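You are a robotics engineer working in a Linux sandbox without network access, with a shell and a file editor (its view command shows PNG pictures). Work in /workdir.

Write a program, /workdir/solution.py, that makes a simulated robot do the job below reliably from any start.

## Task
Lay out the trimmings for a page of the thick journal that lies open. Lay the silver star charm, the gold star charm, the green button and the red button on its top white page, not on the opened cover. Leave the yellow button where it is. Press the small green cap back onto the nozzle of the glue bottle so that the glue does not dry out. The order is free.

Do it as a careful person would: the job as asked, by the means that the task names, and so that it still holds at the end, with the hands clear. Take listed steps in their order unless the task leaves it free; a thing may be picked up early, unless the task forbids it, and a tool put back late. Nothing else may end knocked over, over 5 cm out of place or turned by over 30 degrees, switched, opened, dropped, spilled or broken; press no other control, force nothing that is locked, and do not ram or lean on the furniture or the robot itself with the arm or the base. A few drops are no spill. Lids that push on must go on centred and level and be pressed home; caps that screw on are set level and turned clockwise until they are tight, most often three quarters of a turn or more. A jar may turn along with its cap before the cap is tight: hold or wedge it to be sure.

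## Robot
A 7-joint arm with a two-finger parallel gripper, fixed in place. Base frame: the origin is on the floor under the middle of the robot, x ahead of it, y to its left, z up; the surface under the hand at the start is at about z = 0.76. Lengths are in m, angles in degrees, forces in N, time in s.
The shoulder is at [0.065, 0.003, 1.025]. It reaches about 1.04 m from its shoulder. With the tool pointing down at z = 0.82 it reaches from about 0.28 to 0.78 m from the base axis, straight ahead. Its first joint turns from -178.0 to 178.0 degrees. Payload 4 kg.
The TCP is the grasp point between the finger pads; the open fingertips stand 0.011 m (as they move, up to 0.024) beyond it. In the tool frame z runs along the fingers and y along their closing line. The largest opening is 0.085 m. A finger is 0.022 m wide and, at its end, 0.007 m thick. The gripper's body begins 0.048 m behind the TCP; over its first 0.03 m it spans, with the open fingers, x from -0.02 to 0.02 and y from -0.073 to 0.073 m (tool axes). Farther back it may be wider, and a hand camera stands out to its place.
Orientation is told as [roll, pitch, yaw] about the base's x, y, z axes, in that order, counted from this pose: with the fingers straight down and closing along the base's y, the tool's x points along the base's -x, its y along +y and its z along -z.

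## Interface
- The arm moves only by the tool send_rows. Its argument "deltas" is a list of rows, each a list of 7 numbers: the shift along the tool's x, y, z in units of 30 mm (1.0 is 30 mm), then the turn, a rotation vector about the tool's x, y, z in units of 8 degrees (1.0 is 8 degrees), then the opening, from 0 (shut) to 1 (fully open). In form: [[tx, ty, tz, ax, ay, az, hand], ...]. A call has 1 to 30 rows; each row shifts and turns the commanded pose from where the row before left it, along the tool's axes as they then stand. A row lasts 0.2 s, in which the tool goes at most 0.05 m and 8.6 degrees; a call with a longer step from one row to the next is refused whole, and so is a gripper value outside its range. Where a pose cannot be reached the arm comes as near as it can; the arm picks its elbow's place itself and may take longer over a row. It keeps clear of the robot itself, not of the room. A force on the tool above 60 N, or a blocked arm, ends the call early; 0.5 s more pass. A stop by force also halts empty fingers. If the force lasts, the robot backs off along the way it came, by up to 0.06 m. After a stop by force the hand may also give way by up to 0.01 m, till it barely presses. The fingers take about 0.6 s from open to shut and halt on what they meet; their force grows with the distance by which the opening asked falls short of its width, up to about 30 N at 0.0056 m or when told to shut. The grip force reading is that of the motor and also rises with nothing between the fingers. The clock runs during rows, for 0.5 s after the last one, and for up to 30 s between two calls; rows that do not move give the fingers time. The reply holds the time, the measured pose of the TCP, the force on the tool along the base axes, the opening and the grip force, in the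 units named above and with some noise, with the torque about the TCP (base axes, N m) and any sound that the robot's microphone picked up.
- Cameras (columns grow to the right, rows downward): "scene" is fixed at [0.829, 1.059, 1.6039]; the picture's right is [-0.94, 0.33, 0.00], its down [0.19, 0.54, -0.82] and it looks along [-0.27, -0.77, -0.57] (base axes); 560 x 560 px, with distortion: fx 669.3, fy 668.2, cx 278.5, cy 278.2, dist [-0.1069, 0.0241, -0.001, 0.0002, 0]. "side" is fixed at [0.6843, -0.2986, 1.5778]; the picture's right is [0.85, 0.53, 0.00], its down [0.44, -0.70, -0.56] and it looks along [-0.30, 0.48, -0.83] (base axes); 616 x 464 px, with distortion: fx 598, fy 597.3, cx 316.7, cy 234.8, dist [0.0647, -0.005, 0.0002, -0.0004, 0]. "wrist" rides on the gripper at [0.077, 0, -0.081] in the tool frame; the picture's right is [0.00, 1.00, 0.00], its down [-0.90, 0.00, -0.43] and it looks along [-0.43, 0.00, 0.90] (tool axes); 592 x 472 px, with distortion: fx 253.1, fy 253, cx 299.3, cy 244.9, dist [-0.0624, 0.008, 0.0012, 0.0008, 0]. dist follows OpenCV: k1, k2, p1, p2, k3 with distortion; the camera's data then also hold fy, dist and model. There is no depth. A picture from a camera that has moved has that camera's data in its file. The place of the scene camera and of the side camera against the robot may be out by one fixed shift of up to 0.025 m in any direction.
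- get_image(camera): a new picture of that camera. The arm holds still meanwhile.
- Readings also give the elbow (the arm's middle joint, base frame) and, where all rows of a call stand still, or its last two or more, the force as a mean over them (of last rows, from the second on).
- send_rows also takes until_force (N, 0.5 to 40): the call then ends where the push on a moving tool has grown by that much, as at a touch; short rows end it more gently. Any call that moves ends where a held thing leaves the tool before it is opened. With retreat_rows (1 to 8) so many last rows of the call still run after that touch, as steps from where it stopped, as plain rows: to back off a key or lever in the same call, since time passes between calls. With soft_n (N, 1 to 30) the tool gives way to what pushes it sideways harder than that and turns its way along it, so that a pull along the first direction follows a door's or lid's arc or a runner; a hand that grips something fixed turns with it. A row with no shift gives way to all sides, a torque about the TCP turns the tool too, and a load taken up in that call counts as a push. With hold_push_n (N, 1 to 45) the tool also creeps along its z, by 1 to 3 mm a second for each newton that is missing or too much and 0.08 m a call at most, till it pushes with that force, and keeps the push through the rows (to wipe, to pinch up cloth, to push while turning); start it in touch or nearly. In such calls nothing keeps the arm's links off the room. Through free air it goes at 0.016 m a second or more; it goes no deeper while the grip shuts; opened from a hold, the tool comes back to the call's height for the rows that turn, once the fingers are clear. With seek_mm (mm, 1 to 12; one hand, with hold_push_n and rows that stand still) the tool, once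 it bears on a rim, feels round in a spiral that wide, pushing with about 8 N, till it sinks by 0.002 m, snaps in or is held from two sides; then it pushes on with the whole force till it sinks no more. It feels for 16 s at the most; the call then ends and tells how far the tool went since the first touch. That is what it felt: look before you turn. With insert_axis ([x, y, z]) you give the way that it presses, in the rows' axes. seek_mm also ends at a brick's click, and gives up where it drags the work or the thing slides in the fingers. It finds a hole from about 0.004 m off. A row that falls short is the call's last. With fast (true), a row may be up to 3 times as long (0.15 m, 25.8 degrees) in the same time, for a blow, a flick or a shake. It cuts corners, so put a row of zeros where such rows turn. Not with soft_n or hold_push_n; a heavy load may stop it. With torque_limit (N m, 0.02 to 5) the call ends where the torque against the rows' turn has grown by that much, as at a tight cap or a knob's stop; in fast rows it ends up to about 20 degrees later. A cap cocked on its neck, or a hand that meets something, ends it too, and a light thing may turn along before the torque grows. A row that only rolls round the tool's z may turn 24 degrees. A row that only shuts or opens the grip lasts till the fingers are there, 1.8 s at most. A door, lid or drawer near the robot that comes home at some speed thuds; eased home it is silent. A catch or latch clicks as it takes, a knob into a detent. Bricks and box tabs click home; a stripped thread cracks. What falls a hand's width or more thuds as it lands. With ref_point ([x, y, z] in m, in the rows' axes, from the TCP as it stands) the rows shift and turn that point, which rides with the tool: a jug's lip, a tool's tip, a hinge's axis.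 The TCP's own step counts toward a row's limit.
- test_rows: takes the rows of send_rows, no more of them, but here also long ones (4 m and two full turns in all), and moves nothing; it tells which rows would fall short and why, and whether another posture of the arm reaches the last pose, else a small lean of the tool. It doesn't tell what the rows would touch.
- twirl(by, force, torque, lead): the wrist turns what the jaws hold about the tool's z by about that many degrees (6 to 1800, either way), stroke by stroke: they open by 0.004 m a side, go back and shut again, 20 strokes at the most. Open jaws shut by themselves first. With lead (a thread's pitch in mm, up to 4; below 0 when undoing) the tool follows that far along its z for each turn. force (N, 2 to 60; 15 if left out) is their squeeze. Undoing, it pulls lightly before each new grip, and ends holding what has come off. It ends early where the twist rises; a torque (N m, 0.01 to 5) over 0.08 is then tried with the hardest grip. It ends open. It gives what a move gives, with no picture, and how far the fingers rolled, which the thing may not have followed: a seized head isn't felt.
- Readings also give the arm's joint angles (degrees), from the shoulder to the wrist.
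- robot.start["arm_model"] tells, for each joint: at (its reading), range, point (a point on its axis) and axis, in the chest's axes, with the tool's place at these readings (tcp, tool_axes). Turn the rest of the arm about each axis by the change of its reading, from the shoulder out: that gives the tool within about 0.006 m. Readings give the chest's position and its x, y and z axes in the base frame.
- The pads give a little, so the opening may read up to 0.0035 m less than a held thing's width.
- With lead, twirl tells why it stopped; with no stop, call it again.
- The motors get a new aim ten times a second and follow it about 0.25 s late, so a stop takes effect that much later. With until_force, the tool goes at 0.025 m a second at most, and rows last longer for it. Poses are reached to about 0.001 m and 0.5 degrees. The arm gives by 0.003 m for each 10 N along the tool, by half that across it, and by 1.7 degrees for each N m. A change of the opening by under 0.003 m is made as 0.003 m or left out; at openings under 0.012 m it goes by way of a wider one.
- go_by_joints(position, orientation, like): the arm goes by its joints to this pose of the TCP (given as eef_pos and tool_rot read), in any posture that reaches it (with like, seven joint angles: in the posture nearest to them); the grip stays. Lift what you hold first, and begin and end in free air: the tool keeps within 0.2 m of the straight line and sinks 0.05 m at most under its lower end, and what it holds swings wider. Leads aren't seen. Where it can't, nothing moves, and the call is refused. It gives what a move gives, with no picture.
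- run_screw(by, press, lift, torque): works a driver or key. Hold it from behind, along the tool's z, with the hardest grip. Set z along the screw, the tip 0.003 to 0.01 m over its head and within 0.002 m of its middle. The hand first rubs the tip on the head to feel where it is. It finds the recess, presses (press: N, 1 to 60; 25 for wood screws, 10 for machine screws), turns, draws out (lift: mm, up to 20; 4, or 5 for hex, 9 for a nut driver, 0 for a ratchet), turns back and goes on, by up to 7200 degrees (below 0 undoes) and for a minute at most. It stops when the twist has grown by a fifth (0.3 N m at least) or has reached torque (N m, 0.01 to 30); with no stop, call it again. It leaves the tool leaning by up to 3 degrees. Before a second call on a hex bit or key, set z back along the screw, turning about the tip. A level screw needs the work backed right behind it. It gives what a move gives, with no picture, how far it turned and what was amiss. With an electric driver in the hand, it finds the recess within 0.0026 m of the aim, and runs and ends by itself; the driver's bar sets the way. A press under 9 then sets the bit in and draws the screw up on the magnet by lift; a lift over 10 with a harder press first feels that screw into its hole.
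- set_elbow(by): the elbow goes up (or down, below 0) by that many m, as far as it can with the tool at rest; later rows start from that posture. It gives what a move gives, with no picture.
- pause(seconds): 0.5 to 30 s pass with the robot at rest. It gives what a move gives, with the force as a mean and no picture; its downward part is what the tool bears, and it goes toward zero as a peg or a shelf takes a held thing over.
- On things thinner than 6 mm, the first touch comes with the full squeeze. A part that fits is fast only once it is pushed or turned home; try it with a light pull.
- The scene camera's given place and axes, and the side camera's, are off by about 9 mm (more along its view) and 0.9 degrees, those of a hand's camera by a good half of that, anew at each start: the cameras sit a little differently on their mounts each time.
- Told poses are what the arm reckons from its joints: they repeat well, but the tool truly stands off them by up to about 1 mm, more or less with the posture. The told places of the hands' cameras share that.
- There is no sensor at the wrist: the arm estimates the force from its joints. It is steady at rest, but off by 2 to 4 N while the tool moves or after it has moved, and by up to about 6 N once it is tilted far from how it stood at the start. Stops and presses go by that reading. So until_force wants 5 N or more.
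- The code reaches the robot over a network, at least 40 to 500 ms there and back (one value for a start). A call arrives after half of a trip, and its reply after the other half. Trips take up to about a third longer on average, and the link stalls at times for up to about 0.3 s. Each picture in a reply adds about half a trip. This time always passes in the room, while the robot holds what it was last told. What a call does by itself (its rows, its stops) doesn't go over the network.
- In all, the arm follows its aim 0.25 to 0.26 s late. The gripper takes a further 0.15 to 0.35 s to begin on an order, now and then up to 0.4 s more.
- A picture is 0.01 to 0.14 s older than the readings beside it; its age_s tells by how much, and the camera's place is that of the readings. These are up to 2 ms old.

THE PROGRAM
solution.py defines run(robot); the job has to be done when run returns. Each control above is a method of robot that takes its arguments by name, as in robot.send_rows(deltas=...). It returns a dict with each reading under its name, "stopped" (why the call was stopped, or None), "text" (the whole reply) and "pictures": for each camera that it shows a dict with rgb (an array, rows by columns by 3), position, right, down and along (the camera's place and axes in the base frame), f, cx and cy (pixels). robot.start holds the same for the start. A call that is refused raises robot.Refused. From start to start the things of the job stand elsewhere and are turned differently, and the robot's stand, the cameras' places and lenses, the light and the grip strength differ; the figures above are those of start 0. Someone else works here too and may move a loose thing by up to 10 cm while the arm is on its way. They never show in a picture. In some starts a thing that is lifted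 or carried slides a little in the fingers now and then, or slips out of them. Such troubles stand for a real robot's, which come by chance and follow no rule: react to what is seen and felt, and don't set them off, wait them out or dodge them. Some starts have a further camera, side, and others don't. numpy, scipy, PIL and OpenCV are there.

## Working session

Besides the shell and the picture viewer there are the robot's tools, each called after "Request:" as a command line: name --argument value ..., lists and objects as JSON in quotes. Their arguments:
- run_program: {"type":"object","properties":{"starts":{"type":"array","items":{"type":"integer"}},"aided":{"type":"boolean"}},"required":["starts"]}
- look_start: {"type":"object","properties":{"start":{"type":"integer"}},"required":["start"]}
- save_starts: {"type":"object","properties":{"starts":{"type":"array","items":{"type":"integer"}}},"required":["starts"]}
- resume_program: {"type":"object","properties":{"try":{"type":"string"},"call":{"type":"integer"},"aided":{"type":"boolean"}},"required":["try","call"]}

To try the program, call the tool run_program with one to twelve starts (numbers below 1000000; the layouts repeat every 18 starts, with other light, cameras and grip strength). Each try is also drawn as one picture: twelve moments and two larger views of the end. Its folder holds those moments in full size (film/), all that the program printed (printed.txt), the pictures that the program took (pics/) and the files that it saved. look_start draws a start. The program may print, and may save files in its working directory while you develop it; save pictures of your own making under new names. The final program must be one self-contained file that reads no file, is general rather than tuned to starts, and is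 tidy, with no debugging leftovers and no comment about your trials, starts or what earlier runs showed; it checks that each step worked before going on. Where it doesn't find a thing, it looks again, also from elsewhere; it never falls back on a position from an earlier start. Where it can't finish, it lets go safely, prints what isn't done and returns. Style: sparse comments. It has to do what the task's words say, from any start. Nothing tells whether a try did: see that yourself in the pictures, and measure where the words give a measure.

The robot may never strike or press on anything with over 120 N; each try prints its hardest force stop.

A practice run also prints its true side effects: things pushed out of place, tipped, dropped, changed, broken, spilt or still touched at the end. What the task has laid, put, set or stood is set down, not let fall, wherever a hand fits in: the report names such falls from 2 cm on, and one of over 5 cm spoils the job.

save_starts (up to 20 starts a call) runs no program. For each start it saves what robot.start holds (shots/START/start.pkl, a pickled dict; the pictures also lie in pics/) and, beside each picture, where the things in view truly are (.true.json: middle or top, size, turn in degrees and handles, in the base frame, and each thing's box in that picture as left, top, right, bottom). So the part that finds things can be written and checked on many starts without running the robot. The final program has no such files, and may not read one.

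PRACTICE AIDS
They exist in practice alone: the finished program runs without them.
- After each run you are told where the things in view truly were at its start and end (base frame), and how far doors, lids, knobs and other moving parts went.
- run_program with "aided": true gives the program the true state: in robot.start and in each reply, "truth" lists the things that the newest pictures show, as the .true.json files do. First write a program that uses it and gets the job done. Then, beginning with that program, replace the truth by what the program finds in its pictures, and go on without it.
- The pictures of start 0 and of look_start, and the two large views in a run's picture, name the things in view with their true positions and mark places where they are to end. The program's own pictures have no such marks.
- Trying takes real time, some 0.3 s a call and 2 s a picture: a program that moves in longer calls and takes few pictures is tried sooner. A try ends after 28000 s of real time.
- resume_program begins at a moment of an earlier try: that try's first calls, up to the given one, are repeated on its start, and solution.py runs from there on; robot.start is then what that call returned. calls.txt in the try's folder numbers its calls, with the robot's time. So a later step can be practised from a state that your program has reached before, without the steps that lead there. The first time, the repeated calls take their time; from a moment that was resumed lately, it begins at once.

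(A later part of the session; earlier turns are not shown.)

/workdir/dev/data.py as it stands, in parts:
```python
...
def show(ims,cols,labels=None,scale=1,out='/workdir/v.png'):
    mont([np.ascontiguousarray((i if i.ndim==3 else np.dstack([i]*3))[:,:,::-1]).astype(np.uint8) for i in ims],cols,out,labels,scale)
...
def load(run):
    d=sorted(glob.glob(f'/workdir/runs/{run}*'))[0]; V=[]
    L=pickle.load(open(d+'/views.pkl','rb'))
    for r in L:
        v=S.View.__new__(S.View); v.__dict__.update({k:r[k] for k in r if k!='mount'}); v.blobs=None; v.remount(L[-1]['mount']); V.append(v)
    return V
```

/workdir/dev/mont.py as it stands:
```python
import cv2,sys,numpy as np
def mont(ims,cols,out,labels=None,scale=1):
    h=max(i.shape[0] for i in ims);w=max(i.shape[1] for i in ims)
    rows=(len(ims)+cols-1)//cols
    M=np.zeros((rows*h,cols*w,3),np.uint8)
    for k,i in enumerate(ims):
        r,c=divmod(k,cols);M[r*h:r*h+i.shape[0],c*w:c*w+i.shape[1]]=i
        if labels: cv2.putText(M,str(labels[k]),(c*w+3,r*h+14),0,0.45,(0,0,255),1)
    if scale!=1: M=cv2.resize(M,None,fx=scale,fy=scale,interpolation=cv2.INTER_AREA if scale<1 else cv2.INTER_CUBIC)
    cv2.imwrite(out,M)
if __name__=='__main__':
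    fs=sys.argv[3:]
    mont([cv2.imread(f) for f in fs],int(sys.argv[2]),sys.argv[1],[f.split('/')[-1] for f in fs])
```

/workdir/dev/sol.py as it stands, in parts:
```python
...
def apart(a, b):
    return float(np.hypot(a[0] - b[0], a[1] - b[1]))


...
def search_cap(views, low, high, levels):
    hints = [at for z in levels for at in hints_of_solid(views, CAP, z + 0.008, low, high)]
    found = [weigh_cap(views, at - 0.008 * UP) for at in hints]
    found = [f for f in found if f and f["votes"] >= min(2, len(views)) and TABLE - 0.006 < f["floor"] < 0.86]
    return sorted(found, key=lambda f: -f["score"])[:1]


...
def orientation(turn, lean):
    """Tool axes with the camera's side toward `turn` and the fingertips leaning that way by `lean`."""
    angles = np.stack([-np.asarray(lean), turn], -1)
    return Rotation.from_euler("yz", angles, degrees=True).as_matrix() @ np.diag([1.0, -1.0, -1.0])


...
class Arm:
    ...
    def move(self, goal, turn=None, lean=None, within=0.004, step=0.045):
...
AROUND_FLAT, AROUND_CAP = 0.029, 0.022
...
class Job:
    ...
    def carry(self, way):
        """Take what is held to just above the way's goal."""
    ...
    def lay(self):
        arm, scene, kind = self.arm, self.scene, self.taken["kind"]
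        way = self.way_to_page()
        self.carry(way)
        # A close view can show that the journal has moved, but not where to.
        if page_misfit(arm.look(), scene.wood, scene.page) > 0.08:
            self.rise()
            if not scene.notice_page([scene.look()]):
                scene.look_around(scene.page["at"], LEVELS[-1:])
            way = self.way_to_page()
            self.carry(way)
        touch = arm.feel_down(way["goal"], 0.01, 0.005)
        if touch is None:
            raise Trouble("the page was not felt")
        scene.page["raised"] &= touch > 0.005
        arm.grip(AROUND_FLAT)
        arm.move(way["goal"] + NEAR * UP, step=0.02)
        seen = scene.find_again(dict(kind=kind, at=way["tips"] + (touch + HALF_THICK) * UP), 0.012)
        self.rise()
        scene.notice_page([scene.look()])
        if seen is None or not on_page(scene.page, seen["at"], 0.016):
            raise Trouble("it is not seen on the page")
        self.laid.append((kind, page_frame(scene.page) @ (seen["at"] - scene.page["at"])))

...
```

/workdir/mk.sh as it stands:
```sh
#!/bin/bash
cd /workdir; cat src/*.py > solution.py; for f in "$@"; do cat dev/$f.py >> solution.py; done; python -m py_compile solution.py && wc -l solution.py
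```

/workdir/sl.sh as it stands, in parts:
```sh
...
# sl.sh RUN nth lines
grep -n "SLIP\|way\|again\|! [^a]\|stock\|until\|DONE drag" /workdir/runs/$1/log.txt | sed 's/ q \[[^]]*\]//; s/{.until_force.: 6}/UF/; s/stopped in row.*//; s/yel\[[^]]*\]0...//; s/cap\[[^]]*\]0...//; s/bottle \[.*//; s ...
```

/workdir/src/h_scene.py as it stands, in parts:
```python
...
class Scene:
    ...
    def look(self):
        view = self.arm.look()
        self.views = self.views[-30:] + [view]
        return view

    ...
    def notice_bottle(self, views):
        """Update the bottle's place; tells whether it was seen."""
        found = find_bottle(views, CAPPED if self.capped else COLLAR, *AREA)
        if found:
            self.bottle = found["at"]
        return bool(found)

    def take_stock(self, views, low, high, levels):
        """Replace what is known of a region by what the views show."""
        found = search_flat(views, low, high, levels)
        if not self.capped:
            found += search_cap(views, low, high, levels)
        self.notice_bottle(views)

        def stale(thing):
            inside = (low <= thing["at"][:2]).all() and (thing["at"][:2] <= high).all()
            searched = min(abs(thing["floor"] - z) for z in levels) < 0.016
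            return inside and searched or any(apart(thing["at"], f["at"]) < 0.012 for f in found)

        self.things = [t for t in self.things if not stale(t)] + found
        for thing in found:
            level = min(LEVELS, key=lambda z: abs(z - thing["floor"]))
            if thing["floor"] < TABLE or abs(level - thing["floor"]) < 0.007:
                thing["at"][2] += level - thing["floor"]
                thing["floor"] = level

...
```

Request:
run_program --starts '[44,45,46,50]'

```text
start 44: the program ran to its end; ended at 252 s after 151 calls; force stops 0; side effects: journal was pushed out of place; picture: runs/029_start44/film.png
truly, at the start (base frame, m): star charm middle [0.356, 0.018, 0.761], turned -156.0 degrees; journal's first page top [0.667, 0.243, 0.833], turned 71.0 degrees; button middle [0.297, -0.058, 0.762], turned -116.0 degrees; button middle [0.484, 0.055, 0.762], turned -70.0 degrees; star charm middle [0.412, 0.165, 0.761], turned 86.0 degrees; glue bottle middle [0.35, 0.279, 0.845], turned -154.0 degrees; first journal insert middle [0.665, 0.237, 0.827], turned to 9.9 degrees (shut 0.0, open 180.0); second journal insert middle [0.665, 0.241, 0.806], turned to -0.0 degrees (shut 0.0, open 175.0); third journal insert middle [0.665, 0.244, 0.794], turned to -0.0 degrees (shut 0.0, open 160.0); journal cover middle [0.626, 0.131, 0.801], turned to 190.0 degrees (shut 0.0, open 190.0); journal middle [0.671, 0.24, 0.78], turned 56.0 degrees; seahorse chipboard shape middle [0.61, 0.049, 0.775], turned -90.0 degrees; lighthouse chipboard shape middle [0.612, 0.02, 0.775], turned -90.0 degrees; eraser middle [0.57, 0.55, 0.766], turned -70.0 degrees; sailing boat chipboard shape middle [0.598, -0.017, 0.775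], turned -90.0 degrees; jellyfish chipboard shape middle [0.705, 0.042, 0.775], turned -90.0 degrees
truly, at the end (base frame, m): star charm middle [0.79, 0.364, 0.824], turned 152.0 degrees; journal's first page top [0.793, 0.315, 0.822], turned 27.0 degrees; button middle [0.791, 0.262, 0.824], turned -125.0 degrees; button middle [0.769, 0.302, 0.824], turned -132.0 degrees; star charm middle [0.748, 0.344, 0.824], turned 43.0 degrees; glue bottle middle [0.35, 0.278, 0.845], turned -154.0 degrees; glue cap middle [0.35, 0.278, 0.922], turned -75.0 degrees; seahorse chipboard shape middle [0.61, 0.049, 0.775], turned -90.0 degrees; lighthouse chipboard shape middle [0.612, 0.02, 0.775], turned -90.0 degrees; sailing boat chipboard shape middle [0.598, -0.017, 0.775], turned -90.0 degrees; kelp chipboard shape middle [0.6, -0.061, 0.775], turned -90.0 degrees; journal cover middle [0.681, 0.262, 0.81], turned to 190.0 degrees (shut 0.0, open 190.0); jellyfish chipboard shape middle [0.705, 0.042, 0.775], turned -90.0 degrees; chipboard backing board middle [0.717, -0.002, 0.773], turned -90.0 degrees; starfish sticker middle [0.621, -0.142, 0.774], its own corners [[0.601, -0.116, 0.774], [0.601, -0.168, 0.774], [0.651, -0.168, 0.774], [0.651, -0.116, 0.774]], 100% lying open; button middle [0.485, -0.212, 0.762], turned -90.0 degrees
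truly, parts that move: first journal insert turns from 0 (shut) to 180 (open) degrees: 9.9 at the start, -0 to 9.9 on the way, -0 at the end; second journal insert turns from 0 (shut) to 175 (open) degrees: -0 at the start, -0 to -0 on the way, -0 at the end; third journal insert turns from 0 (shut) to 160 (open) degrees: -0 at the start, -0 to -0 on the way, -0 at the end; journal cover turns from 0 (shut) to 190 (open) degrees: 190 at the start, 190 to 190 on the way, 190 at the end; trinket box lid turns from 0 (shut) to 110 (open) degrees: -0 at the start, -0 to -0 on the way, -0 at the end
star: it was not caught
done

start 45: the program ran to its end; ended at 393 s after 223 calls; force stops 0; side effects: none; picture: runs/029_start45/film.png
truly, at the start (base frame, m): star charm middle [0.411, 0.026, 0.761], turned 120.0 degrees; journal's first page top [0.766, 0.179, 0.822], turned -151.0 degrees; button middle [0.577, 0.209, 0.762], turned -20.0 degrees; button middle [0.503, -0.179, 0.762], turned -91.0 degrees; star charm middle [0.372, -0.012, 0.761], turned 61.0 degrees; glue bottle middle [0.39, 0.357, 0.845], turned -166.0 degrees; button middle [0.535, -0.013, 0.762], turned -90.0 degrees; kelp chipboard shape middle [0.65, -0.161, 0.775], turned -90.0 degrees; sailing boat chipboard shape middle [0.648, -0.117, 0.775], turned -90.0 degrees; lighthouse chipboard shape middle [0.662, -0.08, 0.775], turned -90.0 degrees; seahorse chipboard shape middle [0.66, -0.051, 0.775], turned -90.0 degrees; starfish sticker middle [0.671, -0.242, 0.774], its own corners [[0.651, -0.216, 0.774], [0.651, -0.268, 0.774], [0.701, -0.268, 0.774], [0.701, -0.217, 0.774]], 100% lying open; kelp sticker middle [0.643, -0.304, 0.774], its own corners [[0.629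, -0.275, 0.774], [0.629, -0.332, 0.774], [0.657, -0.332, 0.774], [0.657, -0.275, 0.774]], 100% lying open; fair winds sticker middle [0.676, -0.304, 0.774], its own corners [[0.664, -0.275, 0.774], [0.664, -0.332, 0.774], [0.688, -0.332, 0.774], [0.688, -0.275, 0.774]], 100% lying open; glue cap middle [0.47, 0.137, 0.771], turned -90.0 degrees
truly, at the end (base frame, m): star charm middle [0.725, 0.21, 0.824], turned 124.0 degrees; journal's first page top [0.766, 0.179, 0.822], turned -151.0 degrees; button middle [0.768, 0.233, 0.824], turned -11.0 degrees; button middle [0.768, 0.128, 0.824], turned -30.0 degrees; star charm middle [0.749, 0.168, 0.824], turned -31.0 degrees; glue bottle middle [0.39, 0.357, 0.845], turned -166.0 degrees; glue cap middle [0.39, 0.357, 0.922], turned -158.0 degrees; button middle [0.535, -0.013, 0.762], turned -90.0 degrees; seahorse chipboard shape middle [0.66, -0.051, 0.775], turned -90.0 degrees; lighthouse chipboard shape middle [0.662, -0.08, 0.775], turned -90.0 degrees; sailing boat chipboard shape middle [0.648, -0.117, 0.775], turned -90.0 degrees; first journal insert middle [0.771, 0.183, 0.817], turned to -0.0 degrees (shut 0.0, open 180.0); second journal insert middle [0.771, 0.181, 0.806], turned to -0.0 degrees (shut 0.0, open 175.0); third journal insert middle [0.769, 0.179, 0.794], turned to -0.0 degrees (shut 0.0, open 160.0); journal middle [0.767, 0.186, 0.78], turned -167.0 degrees; kelp chipboard shape middle [0.65, -0.161, 0.775], turned -90.0 degrees
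truly, parts that move: first journal insert turns from 0 (shut) to 180 (open) degrees: -0 at the start, -0 to -0 on the way, -0 at the end; second journal insert turns from 0 (shut) to 175 (open) degrees: -0 at the start, -0 to -0 on the way, -0 at the end; third journal insert turns from 0 (shut) to 160 (open) degrees: -0 at the start, -0 to -0 on the way, -0 at the end; journal cover turns from 0 (shut) to 190 (open) degrees: 186.4 at the start, 186.4 to 186.4 on the way, 186.4 at the end; trinket box lid turns from 0 (shut) to 110 (open) degrees: -0 at the start, -0 to -0 on the way, -0 at the end
star: it slipped from the fingers
star: it slipped from the fingers
cap: the bottle is not in sight
done

start 46: the program ran to its end; ended at 254 s after 128 calls; force stops 0; side effects: none; picture: runs/029_start46/film.png
truly, at the start (base frame, m): star charm middle [0.516, 0.265, 0.761], turned 97.0 degrees; journal's first page top [0.716, 0.124, 0.835], turned -74.0 degrees; button middle [0.342, 0.013, 0.762], turned -34.0 degrees; button middle [0.456, 0.089, 0.762], turned 45.0 degrees; star charm middle [0.472, 0.367, 0.761], turned 61.0 degrees; glue bottle middle [0.466, 0.453, 0.845], turned -146.0 degrees; button middle [0.485, 0.103, 0.762], turned -90.0 degrees; seahorse chipboard shape middle [0.61, -0.001, 0.775], turned -90.0 degrees; glue cap middle [0.42, 0.253, 0.771], turned -90.0 degrees; sailing boat chipboard shape middle [0.598, -0.067, 0.775], turned -90.0 degrees; lighthouse chipboard shape middle [0.612, -0.03, 0.775], turned -90.0 degrees; kelp chipboard shape middle [0.6, -0.111, 0.775], turned -90.0 degrees
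truly, at the end (base frame, m): star charm middle [0.679, 0.088, 0.824], turned 99.0 degrees; journal's first page top [0.716, 0.121, 0.822], turned -74.0 degrees; button middle [0.723, 0.1, 0.824], turned -41.0 degrees; button middle [0.71, 0.144, 0.824], turned 62.0 degrees; star charm middle [0.661, 0.137, 0.824], turned 62.0 degrees; glue bottle middle [0.466, 0.453, 0.845], turned -146.0 degrees; button middle [0.485, 0.103, 0.762], turned -90.0 degrees; seahorse chipboard shape middle [0.61, -0.001, 0.775], turned -90.0 degrees; lighthouse chipboard shape middle [0.612, -0.03, 0.775], turned -90.0 degrees; first journal insert middle [0.714, 0.127, 0.817], turned to -0.0 degrees (shut 0.0, open 180.0); sailing boat chipboard shape middle [0.598, -0.067, 0.775], turned -90.0 degrees; second journal insert middle [0.716, 0.126, 0.806], turned to -0.0 degrees (shut 0.0, open 175.0); journal cover middle [0.687, 0.24, 0.81], turned to 190.0 degrees (shut 0.0, open 190.0); third journal insert middle [0.718, 0.124, 0.794], turned to -0.0 degrees (shut 0.0, open 160.0); glue cap middle [0.466, 0.453, 0.922], turned -75.0 degrees; kelp chipboard shape middle [0.6, -0.111, 0.775], turned -90.0 degrees
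truly, parts that move: first journal insert turns from 0 (shut) to 180 (open) degrees: 11.5 at the start, -0 to 11.5 on the way, -0 at the end; second journal insert turns from 0 (shut) to 175 (open) degrees: -0 at the start, -0 to -0 on the way, -0 at the end; third journal insert turns from 0 (shut) to 160 (open) degrees: -0 at the start, -0 to -0 on the way, -0 at the end; journal cover turns from 0 (shut) to 190 (open) degrees: 190 at the start, 190 to 190 on the way, 190 at the end; trinket box lid turns from 0 (shut) to 110 (open) degrees: -0 at the start, -0 to -0 on the way, -0 at the end
done

start 50: the program ran to its end; ended at 371 s after 192 calls; force stops 0; side effects: none; picture: runs/029_start50/film.png
truly, at the start (base frame, m): star charm middle [0.502, 0.536, 0.761], turned -68.0 degrees; journal's first page top [0.772, 0.237, 0.836], turned -49.0 degrees; button middle [0.407, 0.318, 0.762], turned 81.0 degrees; button middle [0.489, 0.325, 0.762], turned 121.0 degrees; star charm middle [0.554, 0.122, 0.761], turned -134.0 degrees; glue bottle middle [0.567, 0.403, 0.845], turned 125.0 degrees
truly, at the end (base frame, m): star charm middle [0.79, 0.217, 0.824], turned -98.0 degrees; journal's first page top [0.775, 0.235, 0.822], turned -49.0 degrees; button middle [0.758, 0.252, 0.824], turned 113.0 degrees; button middle [0.755, 0.189, 0.824], turned -179.0 degrees; star charm middle [0.72, 0.222, 0.824], turned -135.0 degrees; glue bottle middle [0.567, 0.403, 0.845], turned 125.0 degrees; button middle [0.585, 0.122, 0.762], turned -90.0 degrees; glue cap middle [0.567, 0.403, 0.922], turned -65.0 degrees; seahorse chipboard shape middle [0.71, 0.049, 0.775], turned -90.0 degrees; sailing boat chipboard shape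 middle [0.698, -0.017, 0.775], turned -90.0 degrees; lighthouse chipboard shape middle [0.712, 0.02, 0.775], turned -90.0 degrees; kelp chipboard shape middle [0.7, -0.061, 0.775], turned -90.0 degrees; journal cover middle [0.696, 0.33, 0.81], turned to 190.0 degrees (shut 0.0, open 190.0); first journal insert middle [0.77, 0.239, 0.817], turned to -0.0 degrees (shut 0.0, open 180.0); second journal insert middle [0.772, 0.24, 0.806], turned to -0.0 degrees (shut 0.0, open 175.0); third journal insert middle [0.774, 0.238, 0.794], turned to -0.0 degrees (shut 0.0, open 160.0)
truly, parts that move: first journal insert turns from 0 (shut) to 180 (open) degrees: 11.9 at the start, -0 to 11.9 on the way, -0 at the end; second journal insert turns from 0 (shut) to 175 (open) degrees: -0 at the start, -0 to -0 on the way, -0 at the end; journal cover turns from 0 (shut) to 190 (open) degrees: 190 at the start, 190 to 190 on the way, 190 at the end; third journal insert turns from 0 (shut) to 160 (open) degrees: -0 at the start, -0 to -0 on the way, -0 at the end
star: it slipped from the fingers
star: it slipped from the fingers
done
```

```bash
cd /workdir && grep -n "" runs/029_start44/log.txt | sed 's/ q \[[^]]*\]//; s/{.until_force.: 6}/UF/; s/stopped in row/s/' | sed -n '24,110p' | cut -c1-190
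```

```text
24:  bottle True [0.3495, 0.2793, 0.8986]
25:stock 25.8s gre[0.484, 0.056, 0.762]0.91 yel[0.485, -0.211, 0.762]0.93 red[0.296, -0.058, 0.762]0.89 sta[0.412, 0.164, 0.762]0.83 sta[0.356, 0.019, 0.762]0.79 cap[0.42, -0.062, 0.77]0.95 
26:  way [0.4117, 0.1644, 0.7834] -4.9511 0.0 0.029 None cost 0.0317 rank 0
27:    send 6  at [0.4116, 0.1635, 1.0503] turn -5 lean 0.2 w 0.0851 F [-0.3, 0.4, 0.5] t 71.6  
28:   look 11
29:  bottle False [0.3495, 0.2793, 0.8986]
30:    send 5  at [0.4112, 0.1634, 0.8281] turn -5 lean -0.3 w 0.0288 F [0.1, -0.4, 0.9] t 73.4  
31:   look 12
32:  again star ([-6.0, -0.6, 0.0], 0.89)
33:    send 2  at [0.4061, 0.164, 0.7945] turn -5 lean 0.2 w 0.0288 F [0.8, 0.4, 1.4] t 74.7  
34:    send 5 UF at [0.4063, 0.1641, 0.7834] turn -5 lean 0.2 w 0.0288 F [0.5, -0.5, 1.0] t 76.4 s 5: the force on the 
35:    send 2  at [0.4063, 0.1641, 0.7836] turn -5 lean 0.2 w 0.0 F [0.6, 0.2, 1.3] t 77.8  
36:    send 2  at [0.4062, 0.1641, 0.7836] turn -5 lean 0.2 w 0.0288 F [0.7, 0.0, -0.2] t 79.2  
37:  ! grasp Trouble('it was not caught') 
38:  ! attempt Trouble('it was not caught') 
39:    send 3  at [0.4065, 0.1639, 0.8284] turn -5 lean 0.3 w 0.0288 F [0.1, 0.8, -0.4] t 80.4  
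40:    send 5  at [0.4065, 0.1642, 1.0504] turn -5 lean 0.3 w 0.0288 F [1.5, 0.0, 0.4] t 82.0  
41:    send 10  at [0.407, 0.1641, 1.05] turn -75 lean 5.3 w 0.0851 F [0.1, -0.2, 0.3] t 84.6  
42:   look 13
43:    send 14  at [0.4067, 0.1639, 1.0497] turn 26 lean 20.0 w 0.0851 F [0.7, -0.3, 1.4] t 88.2  
44:   look 14
45:    send 14  at [0.4065, 0.1648, 1.05] turn 125 lean 4.9 w 0.0851 F [0.8, 0.6, 0.1] t 91.9  
46:   look 15
47:  bottle True [0.3492, 0.2801, 0.8976]
48:stock 8.0s yel[0.485, -0.211, 0.762]0.93 red[0.296, -0.058, 0.762]0.89 cap[0.42, -0.062, 0.77]0.95 sta[0.316, 0.154, 0.762]0.85 gre[0.484, 0.056, 0.762]0.86 sta[0.357, 0.019, 0.762]0.80 b
49:  way [0.3164, 0.1537, 0.7834] 144.9467 0.0 0.029 None cost 0.0547 rank 0
50:    send 3  at [0.316, 0.1528, 1.0503] turn 145 lean 0.1 w 0.0851 F [0.3, 1.0, 0.0] t 102.5  
51:   look 16
52:  bottle True [0.3498, 0.2803, 0.8985]
53:    send 5  at [0.3158, 0.1536, 0.8283] turn 145 lean 0.1 w 0.0288 F [0.1, 0.5, 1.0] t 104.4  
54:   look 17
55:  again star ([0.3, 0.2, 0.0], 0.92)
56:    send 2  at [0.3165, 0.154, 0.7943] turn 145 lean 0.2 w 0.0288 F [0.4, 0.2, -0.3] t 105.7  
57:    send 5 UF at [0.3169, 0.1546, 0.7837] turn 145 lean 0.0 w 0.0288 F [0.7, 0.2, 1.4] t 107.3 s 5: the force on the 
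58:    send 2  at [0.317, 0.1548, 0.7842] turn 145 lean 0.0 w 0.022 F [0.2, 0.7, 1.8] t 108.9  
59:DONE grasp [] False
60:  way [0.6146, 0.2354, 0.8454] 142.9986 0.0 0.029 None cost 0.2048 rank 0
61:    send 15  at [0.6147, 0.2335, 0.8774] turn 143 lean 0.1 w 0.022 F [1.0, -0.6, 0.8] t 112.9  
62:   look 18
63:  misfit 0.0167
64:    send 11 UF at [0.6146, 0.235, 0.8463] turn 143 lean 0.3 w 0.022 F [0.8, 0.9, 1.5] t 115.9 s 11: the force on th : thud
65:    send 2  at [0.6146, 0.235, 0.8462] turn 143 lean 0.3 w 0.0288 F [1.1, 0.8, 0.9] t 117.3  
66:    send 3  at [0.6144, 0.2358, 0.8903] turn 143 lean 0.2 w 0.0288 F [0.6, 0.7, 0.2] t 118.5  
67:   look 19
68:  again star ([1.1, 0.8, 0.0], 0.86)
69:    send 3  at [0.6143, 0.2357, 0.9355] turn 143 lean 0.2 w 0.0288 F [1.0, 0.4, 1.2] t 120.0  
70:    send 3  at [0.6136, 0.2346, 1.0492] turn 143 lean 0.2 w 0.0288 F [0.5, 0.4, -0.1] t 121.2  
71:   look 20
72:page 0.6s True ([0.668, 0.2443, 0.822], 71, 0.96)
73:DONE lay ['star'] False
74:DONE attempt ['star'] False
75:  way [0.3568, 0.0194, 0.7834] 111.7356 0.0 0.029 None cost 0.0701 rank 0
76:    send 8  at [0.3571, 0.0196, 1.0499] turn 112 lean 0.1 w 0.0851 F [1.4, 0.8, 0.4] t 125.1  
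77:   look 21
78:  bottle False [0.3498, 0.2803, 0.8985]
79:    send 5  at [0.3572, 0.0189, 0.8283] turn 112 lean 0.1 w 0.0288 F [0.6, -0.2, 0.8] t 126.8  
80:   look 22
81:  again star ([-0.1, -0.5, 0.0], 0.96)
82:    send 2  at [0.3566, 0.0185, 0.7949] turn 112 lean 0.1 w 0.0288 F [0.7, 0.2, 1.4] t 128.1  
83:    send 5 UF at [0.3562, 0.0194, 0.7837] turn 112 lean 0.1 w 0.0288 F [0.6, -0.4, 1.8] t 129.7 s 5: the force on the 
84:    send 2  at [0.3561, 0.0194, 0.7841] turn 112 lean 0.1 w 0.0216 F [0.6, 0.1, 3.0] t 131.1  
85:DONE grasp ['star'] False
86:  way [0.6317, 0.2807, 0.8454] 106.1506 0.0 0.029 None cost 0.1467 rank 0
87:    send 18  at [0.6316, 0.2804, 0.8633] turn 106 lean -0.2 w 0.0216 F [1.0, -0.1, 1.4] t 135.8  
88:   look 23
89:  misfit 0.0
90:    send 7 UF at [0.631, 0.2813, 0.8462] turn 106 lean -0.1 w 0.0216 F [0.3, 0.4, 1.7] t 138.1 s 7: the force on the 
91:    send 2  at [0.631, 0.2813, 0.8461] turn 106 lean -0.1 w 0.0288 F [0.4, 0.3, 0.9] t 139.5  
92:    send 3  at [0.6319, 0.2808, 0.8905] turn 106 lean -0.2 w 0.0288 F [1.0, 0.5, 0.0] t 140.7  
93:   look 24
94:  again star ([1.3, 0.5, 0.0], 0.91)
95:    send 3  at [0.6318, 0.2802, 0.9351] turn 106 lean -0.2 w 0.0288 F [1.4, 0.8, -0.2] t 142.2  
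96:    send 3  at [0.6196, 0.2737, 1.0509] turn 106 lean -0.2 w 0.0284 F [1.1, 1.0, 0.9] t 143.5  
97:   look 25
98:page 0.8s True ([0.6665, 0.244, 0.822], 71, 0.98)
99:DONE lay ['star', 'star'] False
100:DONE attempt ['star', 'star'] False
101:  way [0.4837, 0.0557, 0.7834] 103.4871 0.0 0.029 None cost 0.0032 rank 0
102:    send 6  at [0.4828, 0.0557, 1.0495] turn 103 lean 0.2 w 0.0851 F [0.2, 0.8, 1.1] t 147.2  
103:   look 26
104:  bottle False [0.3498, 0.2803, 0.8985]
105:    send 5  at [0.4845, 0.0561, 0.8283] turn 103 lean 0.4 w 0.0288 F [1.1, 1.1, 1.1] t 149.0  
106:   look 27
107:  again green button ([0.1, 0.6, 0.0], 0.96)
108:    send 2  at [0.4841, 0.0564, 0.7946] turn 104 lean -0.1 w 0.0288 F [1.8, 0.0, 0.4] t 150.3  
109:    send 5 UF at [0.4834, 0.0561, 0.7834] turn 104 lean -0.1 w 0.0288 F [0.0, 0.0, 0.5] t 151.9 s 5: the force on the 
110:    send 2  at [0.4836, 0.0561, 0.7839] turn 104 lean -0.1 w 0.0216 F [1.0, 1.0, 0.7] t 153.4  
```

View /workdir/runs/029_start44/film.png

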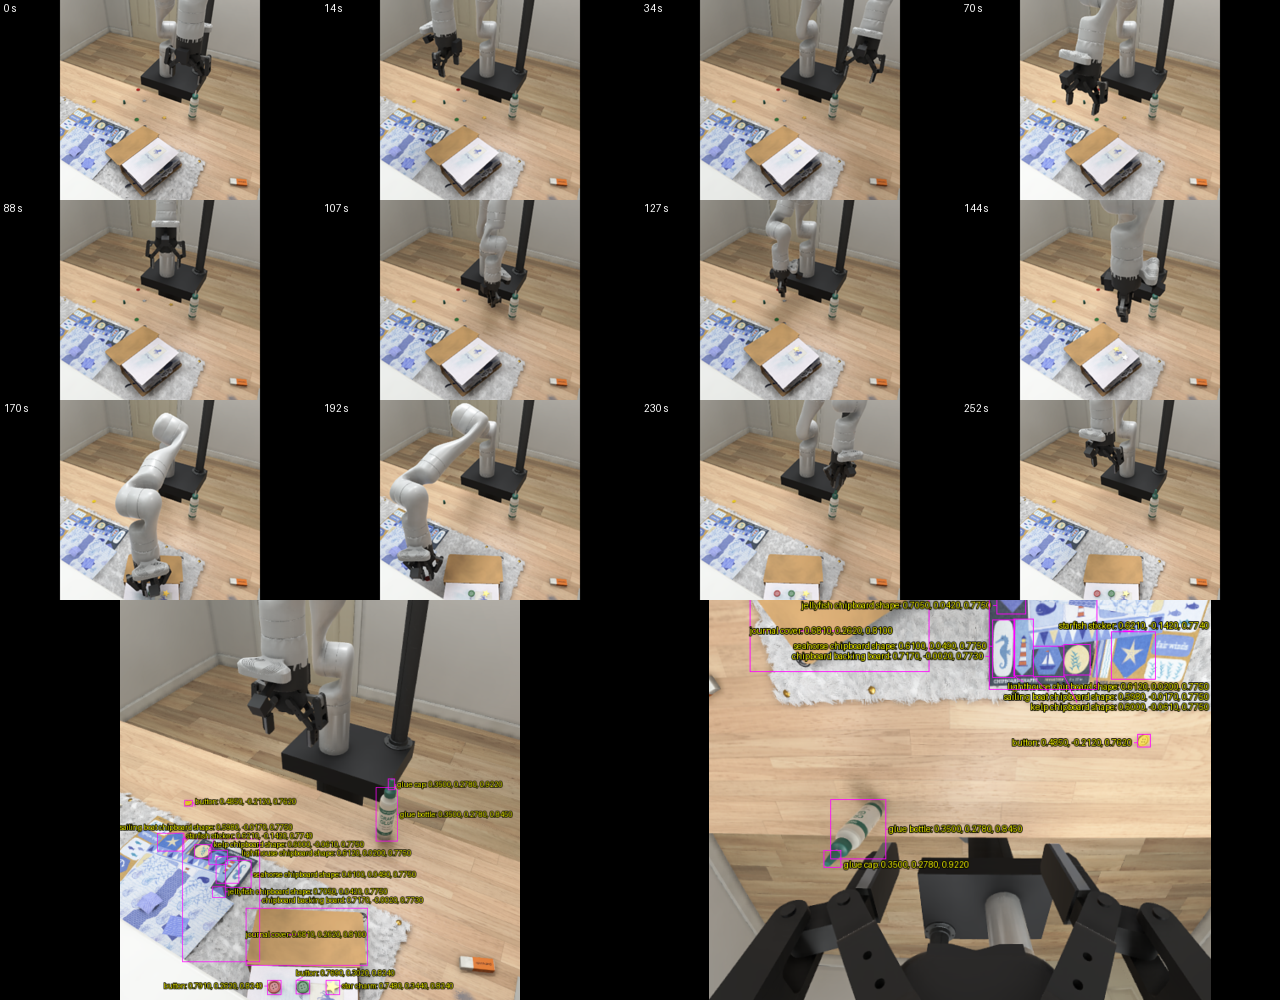

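```bash
cd /workdir && grep -n "" runs/029_start44/log.txt | sed 's/ q \[[^]]*\]//; s/{.until_force.: 6}/UF/; s/stopped in row/s/' | sed -n '111,136p' | cut -c1-190; grep -n -B7 -A2 "not in sight" runs/029_start45/log.txt | sed 's/ q \[[^]]*\]//; s/{.until_force.: 6}/UF/; s/stopped in row/s/' | cut -c1-170 | head -14; grep -n -E "bottle|DONE grasp" runs/029_start45/log.txt | sed 's/stock.*bottle/stock bottle/' | tail -22 | cut -c1-100
```

```text
111:DONE grasp ['star', 'star'] False
112:CORRUPT
113:  way [0.7081, 0.2266, 0.8454] 99.2746 0.0 0.029 None cost 0.1444 rank 0
114:    send 20  at [0.7085, 0.2269, 0.8634] turn 99 lean 0.3 w 0.0216 F [1.3, 1.3, 0.4] t 158.4  
115:   look 28
116:  misfit 1.0228
117:    send 3  at [0.7082, 0.2262, 0.9078] turn 99 lean 0.2 w 0.0216 F [1.7, 0.5, 0.7] t 159.8  
118:    send 4  at [0.6485, 0.2057, 1.0501] turn 99 lean 0.2 w 0.0216 F [1.6, -0.1, -0.3] t 161.2  
119:   look 29
120:  misfit 1.1393
121:page 0.7s True ([0.7886, 0.3145, 0.822], 27, 0.95)
122:  way [0.7639, 0.3003, 0.8474] 43.2494 14.0 0.029 None cost 1.5737 rank 0
123:    send 15  at [0.7653, 0.2999, 0.8749] turn 43 lean 14.3 w 0.0216 F [1.5, 0.4, 1.2] t 165.9  
124:    send 10 UF at [0.7636, 0.3011, 0.8484] turn 43 lean 14.2 w 0.0216 F [0.4, 1.2, 1.2] t 168.6 s 10: the force on th : thud
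125:    send 2  at [0.7644, 0.3001, 0.8481] turn 43 lean 14.2 w 0.0284 F [0.5, 0.6, 0.5] t 170.0  
126:    send 3  at [0.7633, 0.2995, 0.8925] turn 43 lean 14.3 w 0.0284 F [0.7, 0.3, 0.9] t 171.2  
127:   look 30
128:  again green button ([0.6, -0.7, 0.0], 0.97)
129:    send 3  at [0.7637, 0.3004, 0.9368] turn 43 lean 14.1 w 0.0284 F [1.7, 0.6, -0.6] t 172.7  
130:    send 3  at [0.7021, 0.2766, 1.0502] turn 43 lean 14.4 w 0.0284 F [1.3, 0.4, -1.0] t 173.9  
131:   look 31
132:page 0.6s True ([0.7907, 0.3149, 0.822], 27, 0.95)
133:DONE lay ['star', 'star', 'green button'] False
134:DONE attempt ['star', 'star', 'green button'] False
135:  way [0.2965, -0.0578, 0.7834] 40.2664 0.0 0.029 None cost 0.0031 rank 0
136:    send 12  at [0.2975, -0.0575, 1.0517] turn 40 lean -0.1 w 0.0851 F [0.5, 1.6, 0.2] t 179.0  
201-   look 47
202-    send 14  at [0.3906, 0.3565, 1.0498] turn 47 lean 20.2 w 0.0108 F [-0.4, -1.7, -0.7] t 276.5  
203-   look 48
204-    send 14  at [0.3908, 0.3565, 1.0499] turn 147 lean 4.9 w 0.0108 F [-0.2, -0.1, -2.5] t 280.2  
205-   look 49
206-  bottle True [0.3905, 0.3564, 0.8988]
207-stock 1.1s yel[0.535, -0.015, 0.762]0.91 sta[0.471, 0.135, 0.762]0.66 sta[0.731, 0.168, 0.824]0.89 bottle [0.3905, 0.3564, 0.8988]
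208:  ! cap_bottle Trouble('the bottle is not in sight') 
209:  ! attempt Trouble('the bottle is not in sight') 
210-    send 34  at [0.4584, 0.1395, 0.8206] turn -12 lean 24.0 w 0.0108 F [-1.4, -2.2, -1.2] t 291.3  
211-    send 9 UF at [0.459, 0.1403, 0.7912] turn -11 lean 24.2 w 0.0108 F [-0.2, 0.4, -1.4] t 294.0 s 9: the force on the 
168:DONE grasp ['star', 'green button', 'red button'] False
172:  bottle False [0.3921, 0.3543, 0.8993]
180:  bottle True [0.3904, 0.3564, 0.8988]
181:stock bottle [0.3904, 0.3564, 0.8988]
185:  bottle False [0.3904, 0.3564, 0.8988]
193:  bottle True [0.3904, 0.3563, 0.8982]
194:stock bottle [0.3904, 0.3563, 0.8982]
198:  bottle False [0.3904, 0.3563, 0.8982]
206:  bottle True [0.3905, 0.3564, 0.8988]
207:stock bottle [0.3905, 0.3564, 0.8988]
208:  ! cap_bottle Trouble('the bottle is not in sight') 
209:  ! attempt Trouble('the bottle is not in sight') 
223:  bottle True [0.3908, 0.3571, 0.8972]
224:stock bottle [0.3908, 0.3571, 0.8972]
228:  bottle False [0.3908, 0.3571, 0.8972]
235:DONE grasp ['star', 'green button', 'red button'] False
239:  bottle True [0.3894, 0.3562, 0.8985]
256:DONE cap_bottle ['star', 'green button', 'red button'] True
262:  bottle False [0.3895, 0.3561, 0.9118]
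272:DONE grasp ['star', 'green button', 'red button'] True
295:  bottle False [0.3895, 0.3561, 0.9118]
296:stock bottle [0.3895, 0.3561, 0.9118]
```

```bash
cd /workdir && grep -n "" runs/029_start45/log.txt | sed 's/ q \[[^]]*\]//; s/{.until_force.: 6}/UF/; s/stopped in row/s/' | grep -v "send\|look\|misfit" | sed -n '2,62p' | grep -v "^[0-9]*:page\|bottle [TF]\|DONE att\|! att" | cut -c1-215; cd dev; python - <<'E'
from data import *
V=load('029_start45')
show([V[i].rgb for i in (36,37,38,39)],2,['36','37','38','39'],scale=0.75)
E
grep -n -B1 "bottle False" ../runs/029_start45/log.txt | grep look | tr '\n' ' '
```

```text
25:stock 21.1s yel[0.536, -0.015, 0.762]0.91 gre[0.503, -0.181, 0.762]0.92 red[0.578, 0.208, 0.762]0.90 sta[0.412, 0.023, 0.762]0.83 sta[0.371, -0.014, 0.762]0.81 cap[0.471, 0.135, 0.77]0.90 bottle [0.3906, 0.3564, 
26:  way [0.4124, 0.0235, 0.7834] -8.1915 0.0 0.029 None cost 0.0423 rank 0
32:  again star ([-1.0, 0.6, 0.0], 0.95)
36:DONE grasp [] False
37:  way [0.7245, 0.2076, 0.8454] -2.6519 0.0 0.029 None cost 0.0475 rank 0
45:  again star ([0.5, 1.1, 0.0], 0.86)
50:DONE lay ['star'] False
52:  way [0.3711, -0.0144, 0.7834] 3.3439 0.0 0.029 None cost 0.0554 rank 0
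59:  again star ([-1.0, 0.6, 0.0], 0.91)
63:DONE grasp ['star'] False
64:  way [0.7427, 0.1711, 0.8458] 4.061 2.0 0.029 None cost 0.2188 rank 0
66:  ! lay Trouble('it slipped from the fingers') 
77:stock 8.6s gre[0.503, -0.181, 0.762]0.92 yel[0.535, -0.015, 0.762]0.91 red[0.578, 0.207, 0.762]0.88 sta[0.514, 0.019, 0.762]0.85 sta[0.471, 0.135, 0.762]0.66 cap[0.471, 0.136, 0.77]0.92 bottle [0.3921, 0.3543, 0.
78:  way [0.5135, 0.019, 0.7834] 116.3939 0.0 0.029 None cost 0.0123 rank 0
84:  again star ([0.2, -0.6, 0.0], 0.92)
88:DONE grasp ['star'] False
89:  way [0.743, 0.1705, 0.8458] 54.061 2.0 0.029 None cost 0.4228 rank 0
91:  ! lay Trouble('it slipped from the fingers') 
103:stock 5.5s gre[0.503, -0.181, 0.762]0.92 yel[0.535, -0.015, 0.762]0.91 sta[0.471, 0.135, 0.762]0.66 cap[0.471, 0.136, 0.77]0.92 red[0.578, 0.208, 0.762]0.87 sta[0.731, 0.168, 0.824]0.89 bottle [0.3921, 0.3543, 0
104:  way [0.503, -0.1812, 0.7834] -88.2484 0.0 0.029 None cost 0.0024 rank 0
110:  again green button ([-0.0, 0.9, 0.0], 0.95)
115:DONE grasp ['star'] False
116:  way [0.7665, 0.1291, 0.8464] -29.7716 6.0 0.029 None cost 0.813 rank 0
124:  again green button ([-0.8, -0.8, 0.0], 0.98)
129:DONE lay ['star', 'green button'] False
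131:  way [0.5749, 0.2078, 0.7834] -2.1512 0.0 0.029 None cost 0.1303 rank 0
137:  again red button ([-0.7, 0.2, 0.0], 0.95)
141:DONE grasp ['star', 'green button'] False
142:  way [0.7613, 0.2305, 0.8467] 8.1506 8.0 0.029 None cost 0.8423 rank 0
150:  again red button ([3.5, 0.7, 0.0], 0.99)
155:DONE lay ['star', 'green button', 'red button'] False
157:  way [0.4583, 0.1381, 0.7913] -11.7379 24.0 0.022 None cost 0.9156 rank 0
164:  again cap ([-0.7, 0.6, -0.0], 0.96)
168:DONE grasp ['star', 'green button', 'red button'] False
169:  way [0.3833, 0.3456, 0.9449] 46.8513 24.0 None None cost 0.1464 rank 0
181:stock 1.0s yel[0.535, -0.015, 0.762]0.91 sta[0.471, 0.135, 0.762]0.66 sta[0.731, 0.168, 0.824]0.89 bottle [0.3904, 0.3564, 0.8988]
182:  way [0.3817, 0.3477, 0.9449] 47.1651 24.0 None None cost 0.251 rank 0
194:stock 1.1s yel[0.535, -0.015, 0.762]0.91 sta[0.471, 0.135, 0.762]0.66 sta[0.731, 0.168, 0.824]0.89 bottle [0.3904, 0.3563, 0.8982]
195:  way [0.3816, 0.3476, 0.9449] 47.1648 24.0 None None cost 0.2509 rank 0
54-   look 16 80-   look 21 106-   look 26 133-   look 31 159-   look 36 171-   look 38 184-   look 42 197-   look 46 227-   look 53 261-   look 57 
```

View /workdir/v.png

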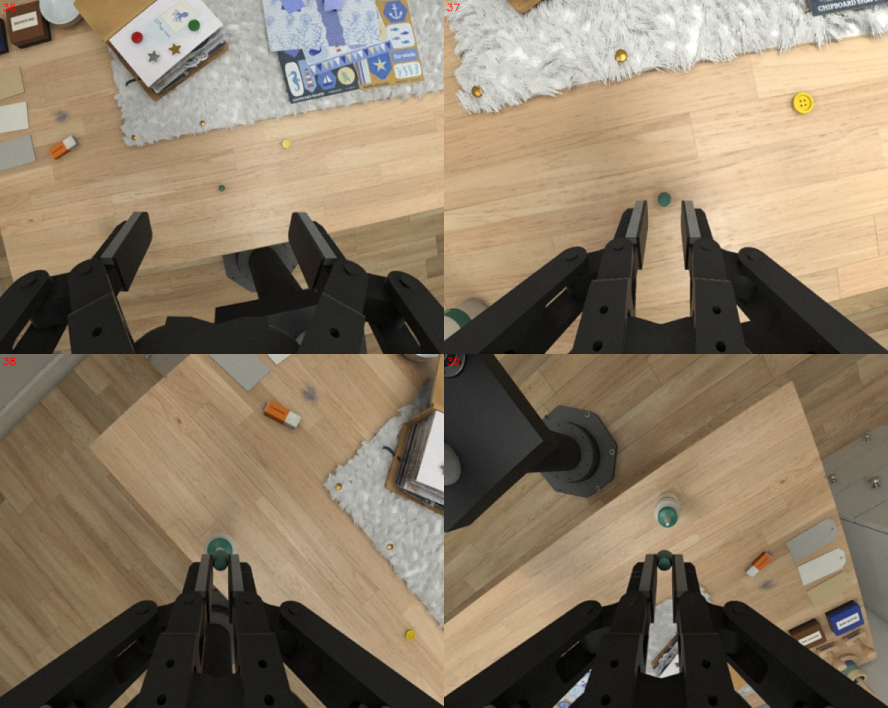

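```bash
cd /workdir && python - <<'E'
def sub(f,a,b):
    f='src/'+f+'.py'; s=open(f).read(); assert s.count(a)==1,(f,a,s.count(a)); open(f,'w').write(s.replace(a,b))
sub('h_scene','''        if not self.capped:
            found += search_cap(views, low, high, levels)
''','''        for cap in [] if self.capped else search_cap(views, low, high, levels):
            # From above, the cap can pass for the middle of a star.
            found = [f for f in found if f["kind"] != "star" or apart(f["at"], cap["at"]) > 0.008] + [cap]
''')
sub('i_job','''            self.carry(way)
            if not scene.notice_bottle([arm.look()]) and way["lean"] < 45:
''','''            self.carry(way)
            if 3 < way["lean"] < 45:
                # In a leaning hand the cap hides what is right below it.
                arm.move(arm.at - 0.0013 * way["lean"] * orientation(way["turn"], 0)[:, 0], within=0.02)
            if not scene.notice_bottle([arm.look()]) and way["lean"] < 45:
''')
E
cat > dev/x_lean.py <<'E'

Job.to_do=lambda self: ["cap"]*(not self.pressed)
Job.check_page=lambda self: None
_wi=ways_in
def ways_in(tips,width,turns,leans,shifts,bottle,*a,**k):
    if width==AROUND_CAP: leans=[(24,12,-12)[int(abs(bottle[1])*100+0.5)%3]]
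    return _wi(tips,width,turns,leans,shifts,bottle,*a,**k)
E
./mk.sh hook x_lean
```

```text
1461 solution.py
```

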